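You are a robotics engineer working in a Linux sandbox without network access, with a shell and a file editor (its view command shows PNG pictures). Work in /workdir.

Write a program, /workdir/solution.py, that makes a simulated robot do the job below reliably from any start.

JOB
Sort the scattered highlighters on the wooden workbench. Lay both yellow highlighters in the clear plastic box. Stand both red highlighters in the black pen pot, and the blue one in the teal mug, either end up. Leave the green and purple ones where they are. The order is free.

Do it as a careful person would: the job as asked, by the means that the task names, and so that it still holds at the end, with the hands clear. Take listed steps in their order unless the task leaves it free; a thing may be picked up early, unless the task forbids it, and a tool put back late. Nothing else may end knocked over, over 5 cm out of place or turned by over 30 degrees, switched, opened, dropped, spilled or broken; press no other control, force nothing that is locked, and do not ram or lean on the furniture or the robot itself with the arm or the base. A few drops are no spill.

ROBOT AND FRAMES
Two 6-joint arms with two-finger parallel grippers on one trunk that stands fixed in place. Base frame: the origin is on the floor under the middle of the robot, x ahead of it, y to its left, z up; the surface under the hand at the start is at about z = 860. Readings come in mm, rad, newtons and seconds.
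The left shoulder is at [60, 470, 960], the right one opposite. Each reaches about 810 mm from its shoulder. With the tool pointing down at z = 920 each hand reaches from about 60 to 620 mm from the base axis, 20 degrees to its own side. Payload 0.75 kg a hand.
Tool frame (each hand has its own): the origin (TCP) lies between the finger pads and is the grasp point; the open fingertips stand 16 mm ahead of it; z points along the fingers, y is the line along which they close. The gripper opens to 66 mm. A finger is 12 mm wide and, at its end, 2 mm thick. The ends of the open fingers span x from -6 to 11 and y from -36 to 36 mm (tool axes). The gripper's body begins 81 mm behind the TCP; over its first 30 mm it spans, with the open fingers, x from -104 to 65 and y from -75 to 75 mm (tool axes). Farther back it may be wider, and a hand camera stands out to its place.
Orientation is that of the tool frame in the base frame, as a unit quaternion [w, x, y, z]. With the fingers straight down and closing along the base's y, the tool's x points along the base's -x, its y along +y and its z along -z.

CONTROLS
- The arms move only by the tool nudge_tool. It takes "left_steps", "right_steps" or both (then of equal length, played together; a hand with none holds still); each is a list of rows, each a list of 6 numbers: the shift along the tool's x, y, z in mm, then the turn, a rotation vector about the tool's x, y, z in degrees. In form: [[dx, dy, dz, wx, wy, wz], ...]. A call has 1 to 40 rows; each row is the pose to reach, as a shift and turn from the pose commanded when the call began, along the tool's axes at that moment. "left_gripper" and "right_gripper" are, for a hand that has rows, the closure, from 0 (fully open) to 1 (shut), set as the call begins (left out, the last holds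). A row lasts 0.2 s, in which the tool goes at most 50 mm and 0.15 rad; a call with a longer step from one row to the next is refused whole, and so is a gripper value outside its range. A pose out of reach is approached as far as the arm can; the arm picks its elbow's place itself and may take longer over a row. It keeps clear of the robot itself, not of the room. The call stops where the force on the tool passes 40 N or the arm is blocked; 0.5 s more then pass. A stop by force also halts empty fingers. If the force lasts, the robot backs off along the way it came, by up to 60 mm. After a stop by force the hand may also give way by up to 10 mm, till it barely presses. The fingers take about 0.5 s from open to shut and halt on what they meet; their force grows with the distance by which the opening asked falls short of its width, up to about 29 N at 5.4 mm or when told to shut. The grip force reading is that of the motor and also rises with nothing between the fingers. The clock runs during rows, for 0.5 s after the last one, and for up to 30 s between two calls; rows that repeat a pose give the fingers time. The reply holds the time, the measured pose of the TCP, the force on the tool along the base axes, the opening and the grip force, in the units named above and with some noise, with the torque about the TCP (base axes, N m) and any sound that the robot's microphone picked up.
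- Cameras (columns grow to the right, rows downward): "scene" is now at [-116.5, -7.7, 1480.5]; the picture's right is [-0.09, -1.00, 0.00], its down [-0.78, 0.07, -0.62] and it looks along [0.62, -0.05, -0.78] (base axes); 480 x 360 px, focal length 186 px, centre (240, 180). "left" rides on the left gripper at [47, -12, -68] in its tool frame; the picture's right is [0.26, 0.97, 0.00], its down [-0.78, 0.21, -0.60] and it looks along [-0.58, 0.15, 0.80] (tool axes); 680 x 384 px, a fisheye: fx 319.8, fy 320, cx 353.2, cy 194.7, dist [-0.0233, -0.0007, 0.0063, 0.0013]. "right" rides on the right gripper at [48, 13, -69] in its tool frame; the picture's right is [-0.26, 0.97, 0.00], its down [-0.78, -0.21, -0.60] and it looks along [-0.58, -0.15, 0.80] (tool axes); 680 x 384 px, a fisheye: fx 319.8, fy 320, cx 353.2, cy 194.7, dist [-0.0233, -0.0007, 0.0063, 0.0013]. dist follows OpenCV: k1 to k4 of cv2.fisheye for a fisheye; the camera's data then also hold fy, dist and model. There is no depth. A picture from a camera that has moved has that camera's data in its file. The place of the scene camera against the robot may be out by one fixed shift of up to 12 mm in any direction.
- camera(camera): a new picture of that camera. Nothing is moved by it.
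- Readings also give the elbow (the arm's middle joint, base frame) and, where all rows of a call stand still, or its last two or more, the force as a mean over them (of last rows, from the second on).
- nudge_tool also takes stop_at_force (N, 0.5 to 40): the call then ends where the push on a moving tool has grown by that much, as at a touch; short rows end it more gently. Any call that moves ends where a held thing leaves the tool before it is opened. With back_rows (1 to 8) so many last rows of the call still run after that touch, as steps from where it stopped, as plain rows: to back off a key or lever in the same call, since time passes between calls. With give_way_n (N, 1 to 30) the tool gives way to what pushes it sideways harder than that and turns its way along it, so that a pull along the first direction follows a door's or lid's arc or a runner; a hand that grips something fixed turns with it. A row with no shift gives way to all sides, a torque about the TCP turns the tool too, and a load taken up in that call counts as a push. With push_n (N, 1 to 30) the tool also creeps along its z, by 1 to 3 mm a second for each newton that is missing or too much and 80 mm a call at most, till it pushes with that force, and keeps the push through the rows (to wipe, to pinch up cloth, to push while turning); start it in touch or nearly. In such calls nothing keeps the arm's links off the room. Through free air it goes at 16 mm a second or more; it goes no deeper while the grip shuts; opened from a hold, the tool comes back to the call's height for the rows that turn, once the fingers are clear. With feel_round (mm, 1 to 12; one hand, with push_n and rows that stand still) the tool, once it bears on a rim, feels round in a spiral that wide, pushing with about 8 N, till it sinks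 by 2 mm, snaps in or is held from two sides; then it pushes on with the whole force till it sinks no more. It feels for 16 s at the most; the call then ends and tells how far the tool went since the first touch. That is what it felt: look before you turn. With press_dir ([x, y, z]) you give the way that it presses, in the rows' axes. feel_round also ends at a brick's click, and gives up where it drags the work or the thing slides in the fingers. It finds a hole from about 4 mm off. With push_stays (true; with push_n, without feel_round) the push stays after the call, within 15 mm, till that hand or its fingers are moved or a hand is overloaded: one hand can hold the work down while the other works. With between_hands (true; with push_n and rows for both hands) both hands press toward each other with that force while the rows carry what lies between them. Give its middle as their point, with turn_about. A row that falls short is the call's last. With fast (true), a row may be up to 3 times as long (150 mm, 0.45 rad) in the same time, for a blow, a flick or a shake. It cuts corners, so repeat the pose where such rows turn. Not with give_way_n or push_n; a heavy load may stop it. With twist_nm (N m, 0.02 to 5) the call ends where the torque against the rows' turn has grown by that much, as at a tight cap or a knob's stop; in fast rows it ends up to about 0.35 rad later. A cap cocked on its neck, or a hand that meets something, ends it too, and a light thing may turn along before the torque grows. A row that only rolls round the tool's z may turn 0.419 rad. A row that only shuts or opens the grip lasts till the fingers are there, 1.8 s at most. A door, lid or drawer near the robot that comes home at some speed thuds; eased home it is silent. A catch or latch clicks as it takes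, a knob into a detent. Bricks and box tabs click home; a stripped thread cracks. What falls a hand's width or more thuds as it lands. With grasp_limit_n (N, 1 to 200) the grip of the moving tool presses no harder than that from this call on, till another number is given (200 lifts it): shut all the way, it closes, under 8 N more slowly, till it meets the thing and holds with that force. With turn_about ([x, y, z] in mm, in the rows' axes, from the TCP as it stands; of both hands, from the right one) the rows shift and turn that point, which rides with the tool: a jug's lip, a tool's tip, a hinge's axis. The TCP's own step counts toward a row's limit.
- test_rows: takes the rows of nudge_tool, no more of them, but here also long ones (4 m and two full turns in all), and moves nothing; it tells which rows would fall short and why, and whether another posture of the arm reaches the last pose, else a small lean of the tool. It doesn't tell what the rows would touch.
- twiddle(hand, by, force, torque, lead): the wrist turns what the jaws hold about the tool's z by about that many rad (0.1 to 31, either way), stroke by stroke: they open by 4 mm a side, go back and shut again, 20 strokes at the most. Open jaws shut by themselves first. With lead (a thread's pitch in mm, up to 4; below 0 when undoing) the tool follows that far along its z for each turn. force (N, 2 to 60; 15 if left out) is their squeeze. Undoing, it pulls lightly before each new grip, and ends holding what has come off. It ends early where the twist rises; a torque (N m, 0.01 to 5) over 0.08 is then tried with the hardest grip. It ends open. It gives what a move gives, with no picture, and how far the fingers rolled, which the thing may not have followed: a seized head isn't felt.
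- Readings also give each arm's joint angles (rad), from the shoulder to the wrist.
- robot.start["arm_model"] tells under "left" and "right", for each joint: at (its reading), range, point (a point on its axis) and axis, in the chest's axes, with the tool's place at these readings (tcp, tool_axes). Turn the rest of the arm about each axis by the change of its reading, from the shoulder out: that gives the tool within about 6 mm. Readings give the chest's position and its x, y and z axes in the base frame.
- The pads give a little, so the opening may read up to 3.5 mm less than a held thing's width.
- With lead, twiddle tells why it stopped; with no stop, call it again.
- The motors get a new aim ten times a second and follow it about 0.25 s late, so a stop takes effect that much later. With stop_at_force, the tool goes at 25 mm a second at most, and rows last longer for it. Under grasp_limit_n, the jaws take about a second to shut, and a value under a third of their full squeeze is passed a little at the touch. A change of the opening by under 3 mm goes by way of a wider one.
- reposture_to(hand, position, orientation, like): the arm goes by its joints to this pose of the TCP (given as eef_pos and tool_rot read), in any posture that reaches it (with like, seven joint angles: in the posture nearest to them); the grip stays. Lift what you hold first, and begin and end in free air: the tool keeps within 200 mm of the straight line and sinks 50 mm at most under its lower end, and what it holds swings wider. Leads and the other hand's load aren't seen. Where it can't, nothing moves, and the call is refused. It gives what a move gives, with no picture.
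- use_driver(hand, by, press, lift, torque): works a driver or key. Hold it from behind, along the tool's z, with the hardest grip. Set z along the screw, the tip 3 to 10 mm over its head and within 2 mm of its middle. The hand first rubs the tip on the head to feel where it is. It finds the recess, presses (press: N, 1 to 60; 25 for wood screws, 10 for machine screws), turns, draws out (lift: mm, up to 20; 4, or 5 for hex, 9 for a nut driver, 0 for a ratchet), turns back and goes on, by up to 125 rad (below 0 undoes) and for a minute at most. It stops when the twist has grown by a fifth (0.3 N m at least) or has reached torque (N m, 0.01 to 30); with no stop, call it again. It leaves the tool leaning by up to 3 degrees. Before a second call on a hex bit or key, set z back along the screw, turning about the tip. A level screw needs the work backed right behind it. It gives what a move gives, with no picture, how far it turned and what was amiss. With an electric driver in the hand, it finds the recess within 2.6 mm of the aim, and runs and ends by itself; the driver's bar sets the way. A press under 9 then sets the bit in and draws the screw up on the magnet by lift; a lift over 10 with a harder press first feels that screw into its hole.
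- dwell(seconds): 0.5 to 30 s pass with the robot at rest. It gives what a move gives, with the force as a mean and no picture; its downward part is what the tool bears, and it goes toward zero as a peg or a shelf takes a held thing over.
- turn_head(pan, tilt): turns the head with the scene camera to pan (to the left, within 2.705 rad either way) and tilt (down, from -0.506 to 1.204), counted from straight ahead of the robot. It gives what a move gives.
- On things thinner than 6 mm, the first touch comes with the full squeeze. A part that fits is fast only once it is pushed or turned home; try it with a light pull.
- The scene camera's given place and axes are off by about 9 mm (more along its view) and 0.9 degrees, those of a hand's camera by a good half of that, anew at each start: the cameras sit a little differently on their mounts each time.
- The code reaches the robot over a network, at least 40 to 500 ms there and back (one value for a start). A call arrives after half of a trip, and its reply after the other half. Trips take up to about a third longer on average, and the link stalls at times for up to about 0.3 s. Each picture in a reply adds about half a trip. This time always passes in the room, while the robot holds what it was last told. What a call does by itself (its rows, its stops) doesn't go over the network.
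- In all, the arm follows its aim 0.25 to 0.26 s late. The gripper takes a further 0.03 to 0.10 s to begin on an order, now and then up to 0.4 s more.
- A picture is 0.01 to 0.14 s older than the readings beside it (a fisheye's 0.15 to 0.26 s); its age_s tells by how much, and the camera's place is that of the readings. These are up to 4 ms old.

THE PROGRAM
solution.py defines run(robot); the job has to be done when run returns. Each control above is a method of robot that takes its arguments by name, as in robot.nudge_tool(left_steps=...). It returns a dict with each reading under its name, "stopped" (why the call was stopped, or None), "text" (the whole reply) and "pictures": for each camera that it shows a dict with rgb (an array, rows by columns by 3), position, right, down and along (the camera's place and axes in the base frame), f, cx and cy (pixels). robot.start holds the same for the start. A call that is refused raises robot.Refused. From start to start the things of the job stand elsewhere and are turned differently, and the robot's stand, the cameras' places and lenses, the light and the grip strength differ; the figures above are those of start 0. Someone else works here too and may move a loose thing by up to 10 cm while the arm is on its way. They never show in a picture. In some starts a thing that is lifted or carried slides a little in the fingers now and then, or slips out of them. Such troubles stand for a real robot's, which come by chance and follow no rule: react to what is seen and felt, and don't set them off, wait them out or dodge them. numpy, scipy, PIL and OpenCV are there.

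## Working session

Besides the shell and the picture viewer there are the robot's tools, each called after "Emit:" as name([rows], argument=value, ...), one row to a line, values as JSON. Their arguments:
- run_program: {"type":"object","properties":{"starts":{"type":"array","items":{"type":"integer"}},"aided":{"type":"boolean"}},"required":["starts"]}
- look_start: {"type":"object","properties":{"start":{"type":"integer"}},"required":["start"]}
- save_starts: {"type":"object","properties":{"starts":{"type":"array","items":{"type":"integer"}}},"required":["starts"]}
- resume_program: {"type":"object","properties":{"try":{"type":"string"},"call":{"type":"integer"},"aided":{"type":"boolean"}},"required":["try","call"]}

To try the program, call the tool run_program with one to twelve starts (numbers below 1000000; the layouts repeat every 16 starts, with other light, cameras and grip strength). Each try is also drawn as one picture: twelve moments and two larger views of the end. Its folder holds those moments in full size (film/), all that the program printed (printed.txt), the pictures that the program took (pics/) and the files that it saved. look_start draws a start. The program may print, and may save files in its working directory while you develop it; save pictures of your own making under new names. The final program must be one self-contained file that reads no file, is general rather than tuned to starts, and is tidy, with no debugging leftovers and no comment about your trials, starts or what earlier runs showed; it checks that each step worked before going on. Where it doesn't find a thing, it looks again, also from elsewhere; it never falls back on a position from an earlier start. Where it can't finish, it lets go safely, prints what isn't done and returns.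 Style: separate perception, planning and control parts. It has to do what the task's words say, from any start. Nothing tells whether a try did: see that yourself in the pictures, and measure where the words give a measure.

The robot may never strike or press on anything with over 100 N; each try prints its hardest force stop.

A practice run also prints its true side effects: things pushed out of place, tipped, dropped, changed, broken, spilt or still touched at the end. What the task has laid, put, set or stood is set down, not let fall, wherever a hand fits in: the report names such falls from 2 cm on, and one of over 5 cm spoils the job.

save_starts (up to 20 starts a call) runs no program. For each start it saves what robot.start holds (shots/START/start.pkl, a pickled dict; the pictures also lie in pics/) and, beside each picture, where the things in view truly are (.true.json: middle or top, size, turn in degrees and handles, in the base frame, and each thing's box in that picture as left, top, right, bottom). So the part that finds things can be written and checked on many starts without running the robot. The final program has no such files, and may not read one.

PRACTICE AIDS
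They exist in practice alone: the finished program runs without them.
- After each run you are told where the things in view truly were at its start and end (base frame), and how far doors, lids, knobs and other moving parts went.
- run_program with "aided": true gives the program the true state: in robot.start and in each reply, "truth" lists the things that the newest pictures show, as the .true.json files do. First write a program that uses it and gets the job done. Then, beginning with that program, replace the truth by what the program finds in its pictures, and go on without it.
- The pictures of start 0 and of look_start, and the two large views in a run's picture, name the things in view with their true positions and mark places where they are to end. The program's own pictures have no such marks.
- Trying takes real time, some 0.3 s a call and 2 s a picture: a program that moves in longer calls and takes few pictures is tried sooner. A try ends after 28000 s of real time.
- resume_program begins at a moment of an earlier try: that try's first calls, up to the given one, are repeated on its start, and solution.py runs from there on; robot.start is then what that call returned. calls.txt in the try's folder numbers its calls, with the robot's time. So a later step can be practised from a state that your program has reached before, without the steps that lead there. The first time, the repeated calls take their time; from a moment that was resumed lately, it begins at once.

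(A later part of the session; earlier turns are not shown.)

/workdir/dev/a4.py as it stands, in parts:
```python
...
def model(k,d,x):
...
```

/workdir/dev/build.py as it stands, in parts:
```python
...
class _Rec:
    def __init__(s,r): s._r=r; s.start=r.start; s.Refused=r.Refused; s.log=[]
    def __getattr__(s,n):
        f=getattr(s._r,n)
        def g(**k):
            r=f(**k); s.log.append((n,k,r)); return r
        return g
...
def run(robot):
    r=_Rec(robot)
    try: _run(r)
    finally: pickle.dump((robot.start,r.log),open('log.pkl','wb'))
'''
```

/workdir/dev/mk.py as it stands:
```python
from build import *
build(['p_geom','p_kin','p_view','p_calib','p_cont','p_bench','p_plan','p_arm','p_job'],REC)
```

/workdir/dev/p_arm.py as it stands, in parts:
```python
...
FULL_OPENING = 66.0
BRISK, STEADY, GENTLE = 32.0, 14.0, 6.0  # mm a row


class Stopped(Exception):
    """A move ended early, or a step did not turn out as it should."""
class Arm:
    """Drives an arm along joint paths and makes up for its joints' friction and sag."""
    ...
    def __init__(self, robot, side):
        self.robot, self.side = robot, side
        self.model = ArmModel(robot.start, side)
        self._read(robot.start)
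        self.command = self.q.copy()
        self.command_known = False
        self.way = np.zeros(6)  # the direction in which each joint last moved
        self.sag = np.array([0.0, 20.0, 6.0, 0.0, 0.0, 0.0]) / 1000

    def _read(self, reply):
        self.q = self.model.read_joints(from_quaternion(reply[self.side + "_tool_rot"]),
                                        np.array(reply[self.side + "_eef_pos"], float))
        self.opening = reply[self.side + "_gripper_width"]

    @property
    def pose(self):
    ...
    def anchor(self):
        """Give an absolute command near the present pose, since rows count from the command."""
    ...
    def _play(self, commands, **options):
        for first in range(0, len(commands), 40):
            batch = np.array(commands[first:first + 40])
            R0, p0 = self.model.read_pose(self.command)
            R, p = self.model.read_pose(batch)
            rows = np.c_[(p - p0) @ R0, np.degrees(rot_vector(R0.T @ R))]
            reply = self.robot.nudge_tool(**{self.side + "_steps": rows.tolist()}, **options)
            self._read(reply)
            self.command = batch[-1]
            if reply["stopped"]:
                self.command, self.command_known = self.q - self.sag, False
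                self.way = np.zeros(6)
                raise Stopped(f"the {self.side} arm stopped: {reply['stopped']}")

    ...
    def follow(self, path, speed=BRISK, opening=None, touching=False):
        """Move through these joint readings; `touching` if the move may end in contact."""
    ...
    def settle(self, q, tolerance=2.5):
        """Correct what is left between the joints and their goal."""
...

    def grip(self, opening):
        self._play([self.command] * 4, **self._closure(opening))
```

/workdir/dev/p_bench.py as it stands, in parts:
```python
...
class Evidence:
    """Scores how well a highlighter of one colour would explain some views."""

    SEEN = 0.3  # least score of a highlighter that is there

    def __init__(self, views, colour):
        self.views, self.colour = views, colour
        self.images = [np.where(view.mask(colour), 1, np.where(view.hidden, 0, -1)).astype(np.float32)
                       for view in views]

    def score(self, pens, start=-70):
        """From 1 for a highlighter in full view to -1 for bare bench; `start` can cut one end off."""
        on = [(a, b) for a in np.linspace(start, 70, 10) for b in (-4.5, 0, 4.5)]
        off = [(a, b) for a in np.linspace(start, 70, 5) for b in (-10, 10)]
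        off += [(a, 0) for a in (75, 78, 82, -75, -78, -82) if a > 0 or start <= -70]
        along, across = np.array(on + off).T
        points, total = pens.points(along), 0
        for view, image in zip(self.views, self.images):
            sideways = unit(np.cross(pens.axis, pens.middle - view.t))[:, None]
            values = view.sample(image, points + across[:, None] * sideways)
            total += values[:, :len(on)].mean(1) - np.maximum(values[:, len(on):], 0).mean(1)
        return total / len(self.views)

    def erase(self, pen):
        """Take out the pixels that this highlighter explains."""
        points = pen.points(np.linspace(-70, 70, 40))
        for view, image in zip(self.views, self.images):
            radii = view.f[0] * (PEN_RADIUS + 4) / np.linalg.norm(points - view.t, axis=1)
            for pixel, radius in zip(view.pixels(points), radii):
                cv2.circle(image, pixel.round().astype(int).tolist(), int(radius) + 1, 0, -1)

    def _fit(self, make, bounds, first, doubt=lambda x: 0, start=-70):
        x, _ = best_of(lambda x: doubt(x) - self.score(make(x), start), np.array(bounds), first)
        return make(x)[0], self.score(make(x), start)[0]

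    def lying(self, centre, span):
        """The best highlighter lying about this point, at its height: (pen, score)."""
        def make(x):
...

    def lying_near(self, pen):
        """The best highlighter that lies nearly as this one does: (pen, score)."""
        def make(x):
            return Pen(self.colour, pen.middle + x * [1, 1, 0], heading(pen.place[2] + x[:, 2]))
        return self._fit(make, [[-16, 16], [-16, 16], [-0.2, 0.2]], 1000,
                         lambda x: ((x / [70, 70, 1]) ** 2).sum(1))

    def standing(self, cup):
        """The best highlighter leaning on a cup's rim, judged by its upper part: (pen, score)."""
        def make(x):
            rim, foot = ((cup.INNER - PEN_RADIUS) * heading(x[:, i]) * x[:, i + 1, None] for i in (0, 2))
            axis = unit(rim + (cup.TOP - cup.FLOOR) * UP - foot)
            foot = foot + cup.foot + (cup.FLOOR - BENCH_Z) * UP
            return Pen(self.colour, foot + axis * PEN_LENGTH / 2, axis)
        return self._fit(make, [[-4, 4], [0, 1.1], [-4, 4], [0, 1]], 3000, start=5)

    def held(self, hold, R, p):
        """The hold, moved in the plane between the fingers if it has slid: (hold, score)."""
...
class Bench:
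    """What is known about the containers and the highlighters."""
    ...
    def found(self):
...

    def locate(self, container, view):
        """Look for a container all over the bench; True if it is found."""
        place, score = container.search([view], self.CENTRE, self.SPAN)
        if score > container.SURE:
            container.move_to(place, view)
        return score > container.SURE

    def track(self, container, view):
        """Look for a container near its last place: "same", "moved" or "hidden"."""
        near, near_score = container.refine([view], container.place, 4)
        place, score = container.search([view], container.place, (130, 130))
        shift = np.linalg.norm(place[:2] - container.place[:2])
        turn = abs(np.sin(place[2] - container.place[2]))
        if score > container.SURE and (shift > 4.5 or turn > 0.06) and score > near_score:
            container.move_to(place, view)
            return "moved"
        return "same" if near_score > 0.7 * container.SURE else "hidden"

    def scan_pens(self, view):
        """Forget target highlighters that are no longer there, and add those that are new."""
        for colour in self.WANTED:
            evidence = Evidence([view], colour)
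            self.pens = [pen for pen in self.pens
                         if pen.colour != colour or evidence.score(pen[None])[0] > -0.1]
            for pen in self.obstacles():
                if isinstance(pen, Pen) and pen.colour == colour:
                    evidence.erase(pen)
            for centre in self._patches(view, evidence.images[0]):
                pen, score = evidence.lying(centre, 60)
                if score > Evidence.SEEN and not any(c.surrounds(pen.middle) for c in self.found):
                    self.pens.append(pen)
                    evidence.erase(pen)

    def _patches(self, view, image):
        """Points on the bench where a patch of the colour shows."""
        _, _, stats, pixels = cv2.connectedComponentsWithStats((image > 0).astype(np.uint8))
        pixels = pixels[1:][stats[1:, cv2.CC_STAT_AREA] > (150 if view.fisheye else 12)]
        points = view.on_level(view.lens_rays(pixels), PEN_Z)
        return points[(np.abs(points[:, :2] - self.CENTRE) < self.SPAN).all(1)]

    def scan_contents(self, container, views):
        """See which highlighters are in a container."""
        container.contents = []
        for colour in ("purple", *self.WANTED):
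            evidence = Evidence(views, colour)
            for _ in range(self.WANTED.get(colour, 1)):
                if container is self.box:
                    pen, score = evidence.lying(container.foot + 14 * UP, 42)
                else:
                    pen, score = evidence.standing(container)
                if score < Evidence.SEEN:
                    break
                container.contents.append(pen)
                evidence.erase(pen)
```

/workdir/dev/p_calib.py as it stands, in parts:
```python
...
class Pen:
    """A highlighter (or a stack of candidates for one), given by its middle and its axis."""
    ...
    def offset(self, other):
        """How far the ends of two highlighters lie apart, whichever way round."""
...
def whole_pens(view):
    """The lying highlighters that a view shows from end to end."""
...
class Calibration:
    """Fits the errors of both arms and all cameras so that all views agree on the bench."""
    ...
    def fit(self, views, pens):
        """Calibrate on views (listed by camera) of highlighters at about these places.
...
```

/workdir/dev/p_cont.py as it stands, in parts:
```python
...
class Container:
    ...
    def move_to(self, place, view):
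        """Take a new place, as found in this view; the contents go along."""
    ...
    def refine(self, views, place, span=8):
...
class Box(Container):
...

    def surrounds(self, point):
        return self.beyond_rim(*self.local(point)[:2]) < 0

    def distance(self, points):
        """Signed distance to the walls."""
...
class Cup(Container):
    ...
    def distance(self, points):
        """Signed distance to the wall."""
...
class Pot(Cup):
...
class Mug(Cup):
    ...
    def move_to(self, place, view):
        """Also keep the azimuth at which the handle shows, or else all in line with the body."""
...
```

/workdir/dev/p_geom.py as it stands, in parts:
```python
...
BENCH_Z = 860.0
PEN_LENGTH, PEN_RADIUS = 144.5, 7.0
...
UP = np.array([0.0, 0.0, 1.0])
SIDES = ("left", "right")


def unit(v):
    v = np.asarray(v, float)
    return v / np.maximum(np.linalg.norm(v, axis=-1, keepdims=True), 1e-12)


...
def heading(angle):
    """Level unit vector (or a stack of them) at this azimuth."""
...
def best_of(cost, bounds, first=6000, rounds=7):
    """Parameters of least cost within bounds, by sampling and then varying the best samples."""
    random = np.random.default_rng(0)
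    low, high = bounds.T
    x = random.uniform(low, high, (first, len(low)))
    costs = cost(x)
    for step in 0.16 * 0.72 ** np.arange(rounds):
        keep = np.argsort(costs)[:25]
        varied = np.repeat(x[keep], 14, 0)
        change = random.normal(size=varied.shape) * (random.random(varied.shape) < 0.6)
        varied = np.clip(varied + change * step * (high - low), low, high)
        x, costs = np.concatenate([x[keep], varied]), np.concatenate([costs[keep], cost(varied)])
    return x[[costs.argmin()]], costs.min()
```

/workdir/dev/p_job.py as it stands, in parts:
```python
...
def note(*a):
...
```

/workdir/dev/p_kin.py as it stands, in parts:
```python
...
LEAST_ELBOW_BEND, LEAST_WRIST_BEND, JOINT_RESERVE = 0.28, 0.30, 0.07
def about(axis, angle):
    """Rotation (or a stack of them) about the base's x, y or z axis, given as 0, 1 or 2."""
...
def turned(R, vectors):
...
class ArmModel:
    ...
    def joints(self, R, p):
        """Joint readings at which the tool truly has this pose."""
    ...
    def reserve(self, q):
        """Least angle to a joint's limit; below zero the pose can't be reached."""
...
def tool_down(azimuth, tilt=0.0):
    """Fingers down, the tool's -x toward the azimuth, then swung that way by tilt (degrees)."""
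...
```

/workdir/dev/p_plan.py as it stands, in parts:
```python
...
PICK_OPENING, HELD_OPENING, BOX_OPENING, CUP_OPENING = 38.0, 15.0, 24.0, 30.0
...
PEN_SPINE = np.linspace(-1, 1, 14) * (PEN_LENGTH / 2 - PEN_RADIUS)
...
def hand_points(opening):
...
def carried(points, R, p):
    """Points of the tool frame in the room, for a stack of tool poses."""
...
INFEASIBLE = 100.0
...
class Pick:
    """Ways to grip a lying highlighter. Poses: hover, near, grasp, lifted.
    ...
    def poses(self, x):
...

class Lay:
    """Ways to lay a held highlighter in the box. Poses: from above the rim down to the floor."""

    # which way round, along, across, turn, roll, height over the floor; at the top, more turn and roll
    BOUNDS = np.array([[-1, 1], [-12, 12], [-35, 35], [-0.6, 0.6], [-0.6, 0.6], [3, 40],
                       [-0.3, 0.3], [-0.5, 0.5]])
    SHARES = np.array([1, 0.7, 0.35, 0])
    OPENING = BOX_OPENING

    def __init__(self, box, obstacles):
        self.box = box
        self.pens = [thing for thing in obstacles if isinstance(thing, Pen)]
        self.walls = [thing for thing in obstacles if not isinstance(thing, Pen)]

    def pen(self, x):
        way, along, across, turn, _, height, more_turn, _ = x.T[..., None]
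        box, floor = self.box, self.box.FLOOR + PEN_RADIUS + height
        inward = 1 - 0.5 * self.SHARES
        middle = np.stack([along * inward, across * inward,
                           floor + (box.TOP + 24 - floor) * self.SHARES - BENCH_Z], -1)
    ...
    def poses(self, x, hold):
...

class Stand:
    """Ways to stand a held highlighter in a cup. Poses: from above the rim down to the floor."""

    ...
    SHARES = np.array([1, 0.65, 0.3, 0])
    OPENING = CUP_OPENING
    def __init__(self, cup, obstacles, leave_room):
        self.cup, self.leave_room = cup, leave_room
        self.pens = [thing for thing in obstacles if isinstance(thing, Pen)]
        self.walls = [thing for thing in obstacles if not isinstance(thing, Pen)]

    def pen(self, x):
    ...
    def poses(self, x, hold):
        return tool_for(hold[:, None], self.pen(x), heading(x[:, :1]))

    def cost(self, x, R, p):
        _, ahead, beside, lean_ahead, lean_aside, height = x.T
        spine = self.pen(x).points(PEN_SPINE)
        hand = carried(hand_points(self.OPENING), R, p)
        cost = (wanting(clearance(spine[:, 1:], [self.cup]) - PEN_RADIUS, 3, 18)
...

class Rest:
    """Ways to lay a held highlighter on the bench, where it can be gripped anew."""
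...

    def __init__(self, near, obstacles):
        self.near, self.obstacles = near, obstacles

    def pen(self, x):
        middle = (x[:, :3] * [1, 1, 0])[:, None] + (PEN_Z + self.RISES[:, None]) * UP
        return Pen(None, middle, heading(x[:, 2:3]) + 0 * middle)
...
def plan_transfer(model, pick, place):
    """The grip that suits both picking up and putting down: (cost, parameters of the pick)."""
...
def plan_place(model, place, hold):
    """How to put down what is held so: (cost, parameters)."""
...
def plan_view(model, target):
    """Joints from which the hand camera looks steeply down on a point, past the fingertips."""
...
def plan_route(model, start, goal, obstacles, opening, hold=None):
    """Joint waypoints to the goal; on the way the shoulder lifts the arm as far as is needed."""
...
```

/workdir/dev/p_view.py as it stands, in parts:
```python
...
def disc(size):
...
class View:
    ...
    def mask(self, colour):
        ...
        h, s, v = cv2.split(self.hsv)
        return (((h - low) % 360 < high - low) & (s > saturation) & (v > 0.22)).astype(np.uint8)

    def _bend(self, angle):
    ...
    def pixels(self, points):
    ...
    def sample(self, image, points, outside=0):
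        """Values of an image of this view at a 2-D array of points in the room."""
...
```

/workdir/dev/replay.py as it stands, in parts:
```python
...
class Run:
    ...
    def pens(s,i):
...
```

View /tmp/m.png

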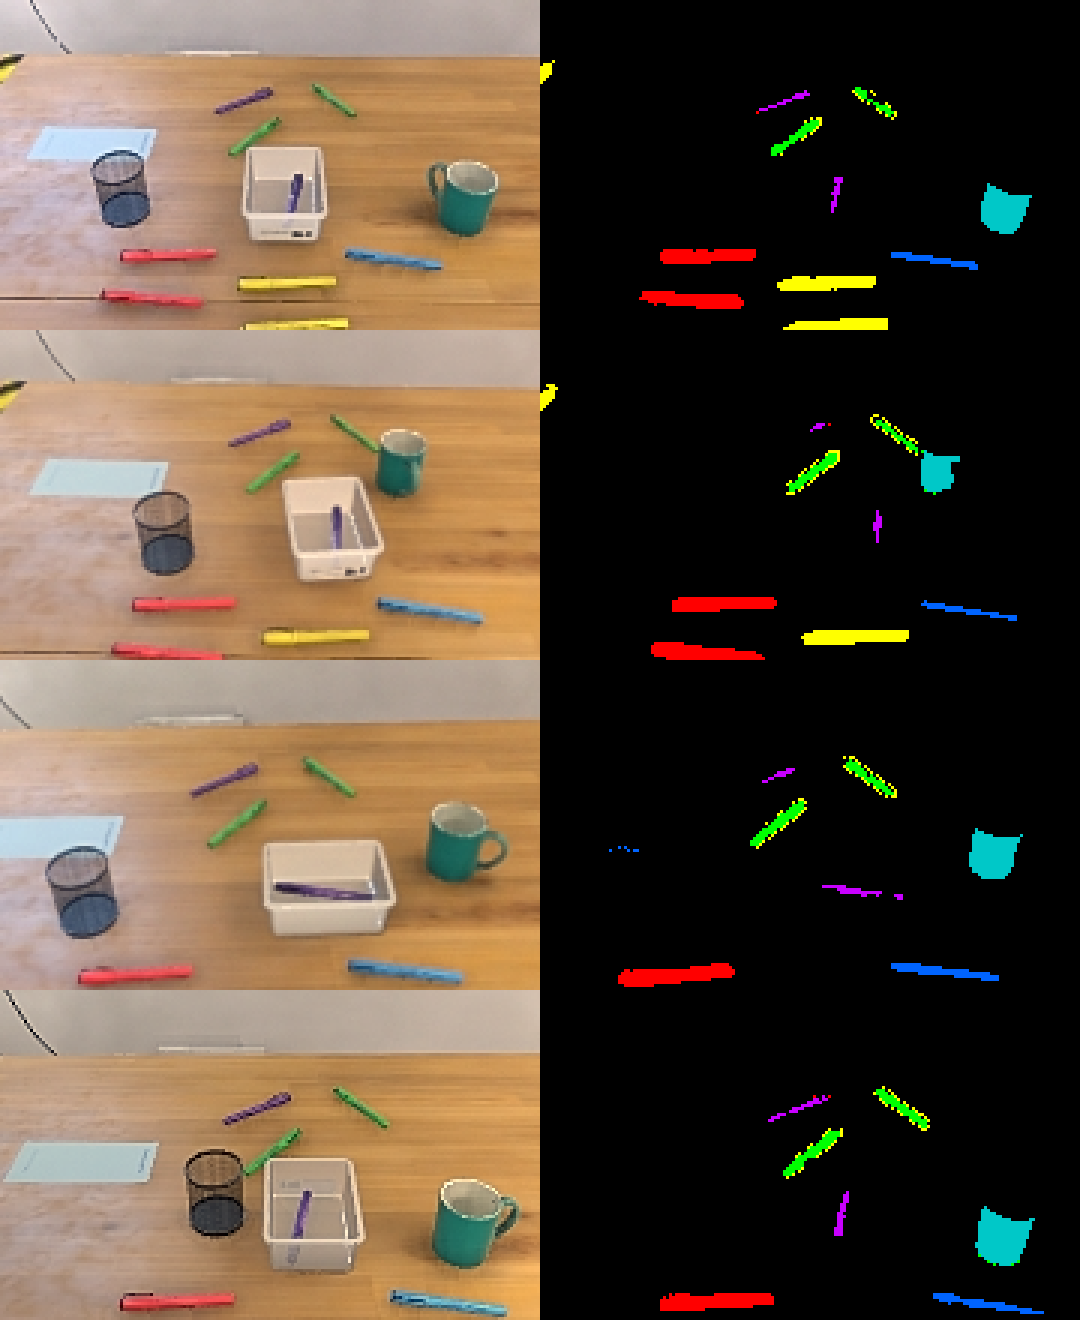

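```bash
cd /workdir/dev && python - <<'EOF'
import re
def sub(f,a,b):
    s=open(f).read(); assert s.count(a)==1,(f,a,s.count(a)); open(f,'w').write(s.replace(a,b))
sub('p_geom.py','''    random = np.random.default_rng(0)
    low, high = bounds.T
    x = random.uniform''','''    low, high = bounds.T
    x = RANDOM.uniform''')
sub('p_geom.py','random.normal(size=varied.shape) * (random.random(varied.shape) < 0.6)','RANDOM.normal(size=varied.shape) * (RANDOM.random(varied.shape) < 0.6)')
sub('p_geom.py','SIDES = ("left", "right")\n','SIDES = ("left", "right")\nRANDOM = np.random.default_rng(0)\n')
sub('p_view.py','''        return (((h - low) % 360 < high - low) & (s > saturation) & (v > 0.22)).astype(np.uint8)
''','''        mask = ((h - low) % 360 < high - low) & (s > saturation) & (v > 0.22)
        if colour == "yellow":  # green blurs into the wood as yellow
            mask &= cv2.dilate(self.mask("green"), disc(5)) == 0
        return mask.astype(np.uint8)
''')
s=open('p_bench.py').read()
a=s.index('    def score(self'); b=s.index('    def erase')
s=s[:a]+'''    def score(self, pens, upper_half=False):
        """From 1 for a highlighter in full view to -1 for bare bench."""
        return np.mean([self._score(view, image, pens, upper_half)
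                        for view, image in zip(self.views, self.images)], 0)

    def _score(self, view, image, pens, upper_half):
        """The colour has to show just inside the outline, and not just outside."""
        spine = pens.points(np.linspace(8 if upper_half else -64, 64, 8))
        blur = np.linalg.norm(spine - view.t, axis=-1, keepdims=True) / view.f[0]
        sideways = unit(np.cross(pens.axis, pens.middle - view.t))[:, None]
        inner, outer = sideways * np.maximum(5.5 - blur, 0), sideways * (9.5 + 0.7 * blur)
        on, off = [spine, spine + inner, spine - inner], [(spine + outer)[:, ::2], (spine - outer)[:, 1::2]]
        for sign in (1,) if upper_half else (1, -1):
            axis = sign * pens.axis[:, None]
            end = pens.middle[:, None] + axis * PEN_LENGTH / 2
            cosine = np.minimum(np.abs((unit(end - view.t) * axis).sum(-1, keepdims=True)), 0.95)
            beyond = 6 * cosine + (1.5 + 0.6 * blur[:, :1]) * np.array([[-2], [-1], [1], [2], [4]])
            points = end + axis * beyond / np.sqrt(1 - cosine ** 2)
            on.append(points[:, :2])
            off.append(points[:, 2:])
        on, off = (view.sample(image, np.concatenate(points, 1)) for points in (on, off))
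        return on.mean(1) - np.maximum(off, 0).mean(1)

'''+s[b:]
s=s.replace('''doubt=lambda x: 0, start=-70):
        x, _ = best_of(lambda x: doubt(x) - self.score(make(x), start), np.array(bounds), first)
        return make(x)[0], self.score(make(x), start)[0]''','''doubt=lambda x: 0, upper_half=False):
        x, _ = best_of(lambda x: doubt(x) - self.score(make(x), upper_half), np.array(bounds), first)
        return make(x)[0], self.score(make(x), upper_half)[0]''').replace('3000, start=5)','3000, upper_half=True)')
s=s.replace('''        if score > container.SURE and (shift''','''        note("   ", container.NAME, near_score, score, shift, turn)  #DEV
        if score > container.SURE and (shift''')
open('p_bench.py','w').write(s)
sub('p_geom.py','def unit(v):','''def note(*a):  #DEV
    print(*[np.round(np.asarray(x, float), 2).tolist() if isinstance(x, (np.ndarray, float, np.floating)) else x for x in a], file=NOTES, flush=True)  #DEV
NOTES = open("notes.txt", "w")  #DEV
def unit(v):''')
EOF
cat > t_ev.py <<'EOF'
from replay import *
from p_bench import *
np.set_printoptions(precision=1,suppress=True)
for run in ('006_start0','006_start2'):
    R=Run(run); first=None
    for i,l in R.looks.items():
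        if not l['pens']: continue
        if first is None: first=[p for p in R.pens(i) if p.middle[0]<520]
        v=R.view(i); out=''
        if l['name']=='scene' and i>45: continue
        for p in first:
            if min([np.linalg.norm(p.middle-k.middle) for k in R.pens(i)])>20: continue
            if l['name']!='scene' and np.linalg.norm(R.models[l['name']].pose(v.q)[1]-p.middle)>100: continue
            s,sc=Evidence([v],p.colour).lying_near(p); out+=f' {p.colour[0]} {sc:.2f} {(s.middle-p.middle)[:2]} {p.offset(s):.1f}'
        if out: print(i,l['name'],out)
EOF
python t_ev.py
```

```text
40 scene  r 1.00 [-0.1 -0. ] 0.1 r 1.00 [0. 0.] 0.1 y 1.00 [-0.  0.] 0.1 y 1.00 [ 0.5 -0.2] 1.0 b 0.64 [-0.3  6.2] 6.2
44 scene  r 1.00 [0.1 0. ] 0.1 r 1.00 [0. 0.] 0.0 y 1.00 [-0.1  0. ] 0.1 y 1.00 [ 0.6 -0.2] 1.0 b 0.64 [-3.  -6.1] 6.8
47 right  y 1.00 [2.1 3.8] 4.5
50 right  y 1.00 [1.7 0.5] 2.2 y 0.25 [-0.8 -0.9] 1.5
76 left  y 1.00 [-0.1  0.8] 0.8
79 left  y 0.82 [0.  0.4] 0.4
102 left  r 0.61 [-0.  0.] 0.0
105 left  r 0.61 [-0.   0.2] 0.3 r 0.82 [0.4 3.2] 3.3
126 left  r 0.71 [-0.  -0.1] 0.1
129 left  r 0.61 [-0.1  0. ] 0.1
152 right  b 0.50 [-1.2 -0.3] 1.6
155 right  b 0.50 [-1.1  0.2] 1.5
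158 right  b 0.42 [-8.1  0.6] 11.9
167 right  b 0.50 [-1.6 -0.5] 1.8
170 right  b 0.50 [-2.3  0.6] 2.6
the right arm stopped: stopped in row 1 (right hand): the force on the tool passed its limit at 40 N (the readings are from after the stop); the commanded pose is now the measured one
the right arm stopped: stopped in row 1 (right hand): the force on the tool passed its limit at 40 N (the readings are from after the stop); the commanded pose is now the measured one
{'yellow': 0, 'red': 0, 'blue': 1}
40 scene  r 1.00 [ 0. -0.] 0.0 r 1.00 [-0.  0.] 0.1 y 1.00 [-0. -0.] 0.0 y 1.00 [-0.  0.] 0.1 b 0.59 [0.8 5.9] 6.5
44 scene  r 1.00 [-0.   0.1] 0.1 r 1.00 [-0. -0.] 0.0 y 1.00 [-0.  -0.1] 0.1 y 1.00 [-0.  0.] 0.1 b 0.61 [ 1.3 10.3] 10.4
47 right  y 1.00 [ 0.5 -0.1] 1.0
50 right  y 0.93 [0.3 0.3] 0.4 y 0.54 [-0.8 -1.7] 2.0
71 right  y 0.82 [ 0.1 -0. ] 0.1
74 right  y 0.82 [-0.1  0.1] 0.1
77 right  y 0.79 [-1.4 -2.7] 3.4
86 right  y 1.00 [ 4.2 -3. ] 5.4
89 right  y 1.00 [ 3.2 -1.8] 3.9
110 left  r 0.61 [-0.  -0.6] 0.6
113 left  r 0.50 [0.2 1.2] 1.4 r 0.68 [-0.3  9. ] 9.0
134 left  r 0.61 [-0.1 -0. ] 0.1
137 left  r 0.50 [-0.   0.1] 0.1
158 right  b 0.65 [-1.7 -0.5] 2.9
161 right  b 0.61 [-0.8  0.4] 1.2
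164 right  b 0.54 [-2.3 -0.4] 2.9
```

```bash
cd /workdir/dev && python - <<'EOF'
def sub(f,a,b):
    s=open(f).read(); assert s.count(a)==1,(f,a,s.count(a)); open(f,'w').write(s.replace(a,b))
s=open('p_bench.py').read()
a=s.index('    def lying_near'); b=s.index('    def standing')
s=s[:a]+'''    def lying_near(self, pen):
        """The best highlighter that lies about in line with this one: (pen, score)."""
        def make(x):
            turn = about(2, x[:, 2])
            shift = x[:, :1] * pen.axis + x[:, 1:2] * np.cross(UP, pen.axis)
            return Pen(self.colour, pen.middle + shift, turn @ pen.axis)
        return self._fit(make, [[-70, 70], [-16, 16], [-0.2, 0.2]], 3000,
                         lambda x: 0.025 * np.log1p((x / [4, 6, 0.08]) ** 2).sum(1))

'''+s[b:]
a=s.index('    def scan_pens'); b=s.index('    def _patches')
s=s[:a]+'''    def scan_pens(self, view):
        """Bring the target highlighters on the bench up to date with a view."""
        for colour in self.WANTED:
            known = [pen for pen in self.pens if pen.colour == colour]
            evidence, seen = Evidence([view], colour), []
            for container in self.found:
                for pen in container.contents:
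                    if pen.colour == colour:
                        evidence.erase(pen)
            for centre in self._patches(view, evidence.images[0]):
                pen, score = evidence.lying(centre, 60)
                note("    patch", colour, pen.place, score)  #DEV
                if score > Evidence.CLEAR and not any(c.surrounds(pen.middle) for c in self.found):
                    evidence.erase(pen)
                    seen.append(next((old for old in known if old.offset(pen) < 14), pen))
            hidden = [old for old in known if evidence.score(old[None])[0] > -0.15
                      and all(pen.distance(old.middle) > 0 for pen in seen)]
            self.pens = [pen for pen in self.pens if pen not in known] + seen + hidden

'''+s[b:]
s=s.replace('''    SEEN = 0.3  # least score of a highlighter that is there
''','''    SEEN, CLEAR = 0.3, 0.42  # least score of a highlighter that is expected, and of one that isn't
''')
s=s.replace('''    def _fit(self''','''    def excuse(self, container):
        """Don't count it against a highlighter if it doesn't show within a container's outline."""
        for view, image in zip(self.views, self.images):
            outline = cv2.convexHull(view.pixels(container.hull()).round().astype(np.int32))
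            covered = cv2.fillConvexPoly(np.zeros(image.shape, np.uint8), outline, 1)
            image[(covered > 0) & (image < 0)] = 0

    def _fit(self''')
open('p_bench.py','w').write(s)
sub('p_cont.py','''    def surrounds(self, point):
        return self.beyond_rim''','''    def hull(self):
        corners = np.array([[1, 1], [1, -1], [-1, -1], [-1, 1]]) * self.HALF
        rim = np.linspace(corners, np.roll(corners, 1, 0), 6).reshape(-1, 2)
        points = np.r_[np.insert(rim, 2, self.TOP - BENCH_Z, 1), np.insert(0.85 * rim, 2, 0, 1)]
        return self.foot + turned(about(2, self.place[2]), points)

    def surrounds(self, point):
        return self.beyond_rim''')
sub('p_cont.py','''    def surrounds(self, point):
        return np.hypot''','''    def hull(self):
        ring = self.foot + (self.OUTER + 2) * heading(np.radians(np.arange(0, 360, 20)))
        return np.r_[ring, ring + (self.TOP - BENCH_Z) * UP]

    def surrounds(self, point):
        return np.hypot''')
# arm
sub('p_arm.py','''        self.opening = reply[self.side + "_gripper_width"]
''','''        self.opening = reply[self.side + "_gripper_width"]
        self.upward_force = reply[self.side + "_ft_force"][2]
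''')
sub('p_arm.py','self.command, self.command_known = self.q - self.sag, False','self.command, self.command_known = self.q, False')
sub('p_arm.py','''        self.command_known = False
''','''        self.command_known = False
        self.hold = None  # the highlighter between the fingers, in the tool frame
''')
sub('p_arm.py','''    def grip(self''','''    def shifted(self, shift):
        """The joints with the tool moved by this much from where it is."""
        R, p = self.pose
        return self.model.joints(R, p + shift)

    def touch_down(self, R, p):
        """Lower the fingertips onto what lies at this pose, then ease off so that they can slide."""
        unloaded = self.upward_force
        for depth in (2, 4.5, 7):
            self.follow([self.model.joints(R, p - depth * UP)], GENTLE, touching=True)
            note("    touch", depth, self.pose[1] - p, self.upward_force - unloaded)  #DEV
            if self.upward_force > unloaded + TOUCH_FORCE:
                break
        self.follow([self.shifted(1.5 * UP)], GENTLE, touching=True)
        note("    eased", self.pose[1] - p, self.upward_force - unloaded)  #DEV

    def rise(self, height):
        """Go straight up by this much, or as far as the joints allow."""
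        path = [self.q]
        for step in np.arange(10, height + 10, 10):
            q = self.shifted(step * UP)
            if self.model.reserve(q) < -JOINT_RESERVE or np.abs(q - path[-1]).max() > 0.2:
                break
            path.append(q)
        self.follow(path, STEADY)

    def grip(self''')
sub('p_arm.py','''# mm a row
''','''# mm a row
TOUCH_FORCE = 4.5
''')
EOF
cat > p_job.py <<'EOF'
from p_plan import *
from p_arm import *
# ----------------------------------------------------------------------------
# Control: the job
# ----------------------------------------------------------------------------
PARKED = (220, 370, 1100, 0, 0)  # x, y, z, azimuth and tilt of the left tool; the right is mirrored
SURVEY = [(260, 130, 1080, 0, -10), (330, 200, 1060, -60, 0), (400, 200, 1060, -110, -10),
          (430, 130, 1070, -35, 10), (420, 150, 1070, 30, -20), (330, 100, 1060, 90, -30),
          (330, 60, 1060, 45, -10), (330, 170, 1010, 80, -35)]
SEARCH = [(400, 100), (620, 120), (720, 280), (560, 420), (340, 400)]  # likewise mirrored
HEAD_TILT = 0.6
LEAST_AGREEMENT = 0.5
MOST_TRIES = 7  # for each colour


class Job:
    """Sorts the highlighters one by one, and looks at the outcome of every step."""

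    def __init__(self, robot):
        self.robot = robot
        self.arms = [Arm(robot, side) for side in SIDES]
        self.calibration = Calibration({arm.side: arm.model for arm in self.arms})
        self.bench = Bench()
        self.tries = dict.fromkeys(Bench.WANTED, 0)

    # -- looking and moving ---------------------------------------------------
    def look(self, arm=None):
        """A view from this arm's camera, or from the scene camera."""
        name = arm.side if arm else "scene"
        picture = self.robot.camera(camera=name)["pictures"][name]
        self.robot.looked(self, name)  #DEV
        return self.calibration.view(name, picture, arm.q if arm else None)

    def travel(self, arm, goal, opening=None):
        route = plan_route(arm.model, arm.q, goal, self.bench.obstacles(),
                           max(arm.opening, opening or 0), arm.hold)
        arm.follow(route, BRISK, opening)

    def visit(self, arm, x, y, z, azimuth, tilt):
        mirror = arm.model.outward
        goal = arm.model.joints(tool_down(mirror * azimuth, tilt), np.array([x, mirror * y, z]))
        self.travel(arm, goal, None if arm.hold else FULL_OPENING)

    def park(self, arm):
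        self.visit(arm, *PARKED)
        arm.anchor()

    def look_down_on(self, target, arms):
        """A view of a point from above, by whichever arm sees it best: (arm, view)."""
        _, goal, arm = min(((*plan_view(arm.model, target), arm) for arm in arms), key=lambda a: a[0])
        self.travel(arm, goal, FULL_OPENING)
        return arm, self.look(arm)

    def back_off(self, arm):
        """Lift the hand, with what it holds, above the rims."""
        points = hand_points(arm.opening)
        if arm.hold:
            points = np.concatenate([points, arm.hold.points(PEN_SPINE)])
        missing = Pot.TOP + 20 - carried(points, *arm.pose)[:, 2].min()
        if missing > 10:
            arm.rise(missing)

    # -- getting to know the bench ----------------------------------------------
    def calibrate(self):
        """Look at the highlighters from many poses of each arm; True if the views agree."""
        scene = self.look()
        for container in self.bench.containers:
            self.bench.locate(container, scene)
        pens = [pen for pen in whole_pens(scene)
                if not any(c.surrounds(pen.middle) for c in self.bench.found)]
        if len(pens) < 3:
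            return False
        views = {"scene": [scene], "left": [], "right": []}
        for arm in self.arms:
            for pose in SURVEY:
                self.visit(arm, *pose)
                views[arm.side].append(self.look(arm))
            self.park(arm)
        self.bench.pens, agreement = self.calibration.fit(views, pens)
        note("agreement", agreement, [(p.colour, p.place.round(1).tolist()) for p in self.bench.pens])  #DEV
        return agreement > LEAST_AGREEMENT

    def survey(self):
        """Calibrate arms and cameras, and find the containers and the highlighters."""
        for arm in self.arms:
            arm.anchor()
            self.park(arm)
        for tilt in HEAD_TILT + np.array([0, 0.1, -0.1]):
            self.robot.turn_head(pan=0, tilt=tilt)
            if self.calibrate():
                break
        else:
            raise Stopped("the cameras don't agree on where the highlighters lie")
        scene = self.look()
        for container in self.bench.containers:
            container.place = None
            self.bench.locate(container, scene)
            note(container.NAME, container.place)  #DEV
        self.inspect(self.bench.box, self.arms)

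    def inspect(self, container, arms):
        """Look into a container, then over the whole bench with the hands parked."""
        for _ in range(2 if container in self.bench.found else 0):
            arm, view = self.look_down_on(container.foot + 50 * UP, arms)
            self.park(arm)
            scene = self.look()
            moved = self.bench.follow(scene)
            self.bench.scan_contents(container, view, scene)
            note("contents", container.NAME, [(p.colour, p.middle.round().tolist(), p.axis.round(2).tolist()) for p in container.contents])  #DEV
            if container not in moved:
                break
        self.bench.scan_pens(self.look())

    def search(self):
        """Look with the hand cameras for whatever is missing."""
        note("SEARCH")  #DEV
        for container in self.bench.found:
            self.inspect(container, self.arms)
        for arm in self.arms:
            for x, y in SEARCH:
                if self.bench.all_accounted_for():
                    break
                _, view = self.look_down_on(np.array([x, arm.model.outward * y, BENCH_Z]), [arm])
                for container in self.bench.containers:
                    if container not in self.bench.found:
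                        self.bench.locate(container, view)
                self.bench.scan_pens(view)
            self.park(arm)

    # -- moving one highlighter -------------------------------------------------
    def placement(self, container, colour, without=None):
        """The ways to put a highlighter into a container, or onto the bench if that is None."""
        obstacles = [thing for thing in self.bench.obstacles() if thing is not without]
        if container is None:
            return Rest(np.array([370, 0.3 * self.bench.home[colour].place[1]]), obstacles)
        if container is self.bench.box:
            return Lay(container, obstacles)
        return Stand(container, obstacles, leave_room=self.bench.missing(colour) > 1)

    def choose(self, pen):
        """Arm, grip and destination: the container, or else a handier place on the bench."""
        pick = Pick(pen, self.bench.obstacles())
        for container in (self.bench.home[pen.colour], None):
            place = self.placement(container, pen.colour, pen)
            cost, grip, arm = min(((*plan_transfer(arm.model, pick, place), arm) for arm in self.arms),
                                  key=lambda plan: plan[0])
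            note("plan", pen.colour, pen.place, arm.side, cost, grip)  #DEV
            if cost < INFEASIBLE:
                return arm, grip, container
        return None

    def fetch(self, arm, pen, grip):
        """Pick up a highlighter, looking again on the way down."""
        def pose(stage):
            R, p = Pick(pen, []).poses(grip)
            return R[0, stage], p[0, stage]

        def confirm():
            if self.bench.follow(self.look(), hands_near=True):
                raise Stopped("a container has been moved")
            seen, score = Evidence([self.look(arm)], pen.colour).lying_near(pen)
            note("  pen", score, seen.middle - pen.middle, pen.offset(seen))  #DEV
            if score < Evidence.SEEN or pen.offset(seen) > 22:
                raise Stopped(f"the {pen.colour} highlighter is no longer where it was")
            pen.middle, pen.axis = seen.middle, seen.axis

        self.travel(arm, arm.model.joints(*pose(0)), PICK_OPENING)
        confirm()
        arm.follow([arm.model.joints(*pose(1))], STEADY)
        confirm()
        arm.touch_down(*pose(2))
        if arm.pose[1][2] > pose(2)[1][2] + 10:
            raise Stopped("something is under the fingers")
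        arm.grip(0)
        if not arm.holds_pen:
            raise Stopped(f"the fingers missed the {pen.colour} highlighter")
        R, p = arm.pose
        hold = pen.moved(R.T, -R.T @ p)
        note("  grip", p - pose(2)[1], arm.opening, hold.middle, hold.axis, Pick(pen, []).hold(grip).middle)  #DEV
        arm.hold = Pen(pen.colour, hold.middle * [1, 0, 1], hold.axis * [1, 0, 1] * np.sign(grip[0, 0]))
        self.bench.remove(pen)
        arm.follow([arm.model.joints(*pose(3))], STEADY)

    def confirm_delivery(self, arm, container, tolerance):
        """Check that the container is in its place and that the highlighter is held as it was."""
        if not arm.holds_pen:
            raise Stopped(f"the {arm.hold.colour} highlighter has slipped out")
        scene = self.look()
        moved = self.bench.follow(scene, hands_near=True)
        evidence = Evidence([scene, self.look(arm)], arm.hold.colour)
        if container in self.bench.found:
            evidence.excuse(container)
            for pen in container.contents:
                evidence.erase(pen)
        seen, score = evidence.held(arm.hold, *arm.pose)
        note("  held", arm.opening, score, seen.middle - arm.hold.middle, seen.axis - arm.hold.axis, arm.hold.offset(seen))  #DEV
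        if arm.hold.offset(seen) > tolerance:
            arm.hold = seen
            raise Stopped(f"the {seen.colour} highlighter has slid in the fingers")
        if moved:
            raise Stopped("a container has been moved")

    def deliver(self, arm, container):
        """Carry the held highlighter to its place and set it down there."""
        place = self.placement(container, arm.hold.colour)
        cost, x = plan_place(arm.model, place, arm.hold)
        note("place", type(place).__name__, cost, x)  #DEV
        if cost >= INFEASIBLE:
            raise Stopped(f"the {arm.hold.colour} highlighter can't be put there as it is held")
        R, p = (part[0] for part in place.poses(x, arm.hold[None]))
        way = arm.model.joints(R, p)
        self.travel(arm, way[0])
        arm.settle(way[0])
        self.confirm_delivery(arm, container, 7)
        arm.follow(way[1:2], GENTLE)
        self.confirm_delivery(arm, container, 15)
        arm.follow(way[2:], GENTLE, touching=True)
        note("  down", arm.pose[1] - p[-1])  #DEV
        self.confirm_delivery(arm, container, 99)  #DEV
        arm.grip(place.OPENING)
        arm.hold = None
        arm.follow(arm.model.joints(*place.way_out(R, p)), STEADY)

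    def recover(self, arm, trouble):
        """After a step has failed: open the fingers if they hold nothing, and get clear."""
        print(f"Trying again: {trouble}")
        note("TROUBLE", str(trouble), arm.opening)  #DEV
        self.look(arm); self.look()  #DEV
        if not (arm.hold and arm.holds_pen):
            arm.hold = None
            arm.grip(BOX_OPENING)
        self.back_off(arm)

    def transfer(self, pen):
        self.tries[pen.colour] += 1
        plan = self.choose(pen)
        if plan is None:
            return
        arm, grip, container = plan
        try:
            self.fetch(arm, pen, grip)
        except Stopped as trouble:
            self.recover(arm, trouble)
        for destination in [container] * 5 + [None] * 4:
            try:
                if arm.hold:
                    self.deliver(arm, destination)
            except Stopped as trouble:
                self.recover(arm, trouble)
        if arm.hold:
            raise Stopped(f"the {pen.colour} highlighter can't be set down")
        self.inspect(self.bench.home[pen.colour], [arm])

    def next_pen(self):
        pens = [pen for pen in self.bench.loose() if self.tries[pen.colour] < MOST_TRIES]
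        return pens[RANDOM.integers(len(pens))] if pens else None

    def run(self):
        self.survey()
        while True:
            if not self.next_pen() and not self.bench.all_accounted_for():
                self.search()
            pen = self.next_pen()
            if not pen:
                break
            self.transfer(pen)
        print({colour: self.bench.missing(colour) for colour in Bench.WANTED})


def run(robot):
    Job(robot).run()
EOF
python - <<'EOF'
import os; os.chdir('/workdir/dev')
def sub(f,a,b):
    s=open(f).read(); assert s.count(a)==1,(f,a,s.count(a)); open(f,'w').write(s.replace(a,b))
s=open('p_bench.py').read()
a=s.index('    def track('); b=s.index('    def scan_pens')
s=s[:a]+'''    def follow(self, view, hands_near=False):
        """Look for the containers about their last places; returns those that have moved."""
        moved = []
        for container in self.found:
            _, here = container.refine([view], container.place, 4)
            place, score = container.search([view], container.place, (130, 130))
            shift = np.linalg.norm(place[:2] - container.place[:2]) + 75 * abs(np.sin(place[2] - container.place[2]))
            note("   ", container.NAME, hands_near, here, score, shift)  #DEV
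            if score > max(container.SURE, here + 0.1 * hands_near) and shift > 4.5:
                container.move_to(place, view)
                note("    MOVED", container.NAME, place)  #DEV
                moved.append(container)
        return moved

'''+s[b:]
s=s.replace('''    def locate(''','''    def loose(self):
        """The lying target highlighters that are yet to go into a container that has been found."""
        return [pen for pen in self.pens + self.box.contents
                if self.home.get(pen.colour) in self.found and pen not in self.home[pen.colour].contents]

    def all_accounted_for(self):
        loose = [pen.colour for pen in self.loose()]
        return all(self.missing(colour) <= loose.count(colour) for colour in self.WANTED)

    def remove(self, pen):
        (self.pens if pen in self.pens else self.box.contents).remove(pen)

    def locate(''')
s=s.replace('''def scan_contents(self, container, views):''','def scan_contents(self, container, view, scene):').replace('''            evidence = Evidence(views, colour)
            for _ in''','''            evidence = Evidence([view] if container is self.box else [view, scene], colour)
            for _ in''').replace('''                if score < Evidence.SEEN:
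                    break''','''                note("    in", container.NAME, colour, score) if score > 0 else 0  #DEV
                if score < Evidence.SEEN:
                    break''')
open('p_bench.py','w').write(s)
sub('p_plan.py','''class Lay:
''','''class Placement:
    """Ways to put down a held highlighter, as poses that lead down to the release."""

    OPENING = BOX_OPENING

    def __init__(self, obstacles):
        self.pens = [thing for thing in obstacles if isinstance(thing, Pen)]
        self.walls = [thing for thing in obstacles if not isinstance(thing, Pen)]

    def way_out(self, R, p):
        """The poses that lead away after the release, given those that led there."""
        return R[-2::-1], p[-2::-1]


class Lay(Placement):
''')
sub('p_plan.py','''    OPENING = BOX_OPENING

    def __init__(self, box, obstacles):
        self.box = box
        self.pens = [thing for thing in obstacles if isinstance(thing, Pen)]
        self.walls = [thing for thing in obstacles if not isinstance(thing, Pen)]
''','''
    def __init__(self, box, obstacles):
        super().__init__(obstacles)
        self.box = box
''')
sub('p_plan.py','class Stand:','class Stand(Placement):')
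sub('p_plan.py','''        self.cup, self.leave_room = cup, leave_room
        self.pens = [thing for thing in obstacles if isinstance(thing, Pen)]
        self.walls = [thing for thing in obstacles if not isinstance(thing, Pen)]
''','''        super().__init__(obstacles)
        self.cup, self.leave_room = cup, leave_room
''')
sub('p_plan.py','''heading(x[:, :1]))

''','''heading(x[:, :1]))

    def way_out(self, R, p):
        return R[-1:], p[-1:] + 70 * unit(UP - R[-1, :, 2])

''')
sub('p_plan.py','class Rest:','class Rest(Placement):')
sub('p_plan.py','''    OPENING = BOX_OPENING

    def __init__(self, near, obstacles):
        self.near, self.obstacles = near, obstacles
''','''
    def __init__(self, near, obstacles):
        super().__init__(obstacles)
        self.near, self.obstacles = near, obstacles
''')
sub('build.py','''    def __getattr__(s,n):''','''    def looked(s,job,name):
        note("  pic",len(s.log)-1,name); s.job=job
        P=lambda p:(p.colour,p.middle.copy(),p.axis.copy())
        s.looks[len(s.log)-1]=dict(name=name,q={a.side:a.q.copy() for a in job.arms},
            pens=[P(p) for p in job.bench.obstacles() if isinstance(p,Pen)]+[P(a.hold.moved(*a.pose)) for a in job.arms if a.hold],
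            holds={a.side:P(a.hold) for a in job.arms if a.hold},handle=job.bench.mug.handle,
            places=[None if c.place is None else c.place.copy() for c in job.bench.containers])
    def __getattr__(s,n):''')
sub('build.py','s.log=[]','s.log=[]; s.looks={}')
sub('build.py',"    finally: pickle.dump((robot.start,r.log),open('log.pkl','wb'))","""    finally:
        pickle.dump((robot.start,r.log),open('log.pkl','wb'))
        pickle.dump(dict(looks=r.looks,errors=r.job.calibration.errors),open('looks.pkl','wb'))""")
sub('p_job.py','''        print(f"Trying again: {trouble}")''','''        print(f"Trying again: {trouble}"[:110])''')
sub('p_job.py','''        return pens[RANDOM.integers(len(pens))] if pens else None''','''        return min(pens, key=lambda pen: self.tries[pen.colour], default=None)''')
EOF
python mk.py && cd /tmp && python -c "
import sys; sys.path.insert(0,'/workdir'); import solution"; df -h /workdir | tail -1; du -sh /workdir/runs/006_start0
```

```text
/dev/vda        252G  2.4G   79G   3% /
85M	/workdir/runs/006_start0
```

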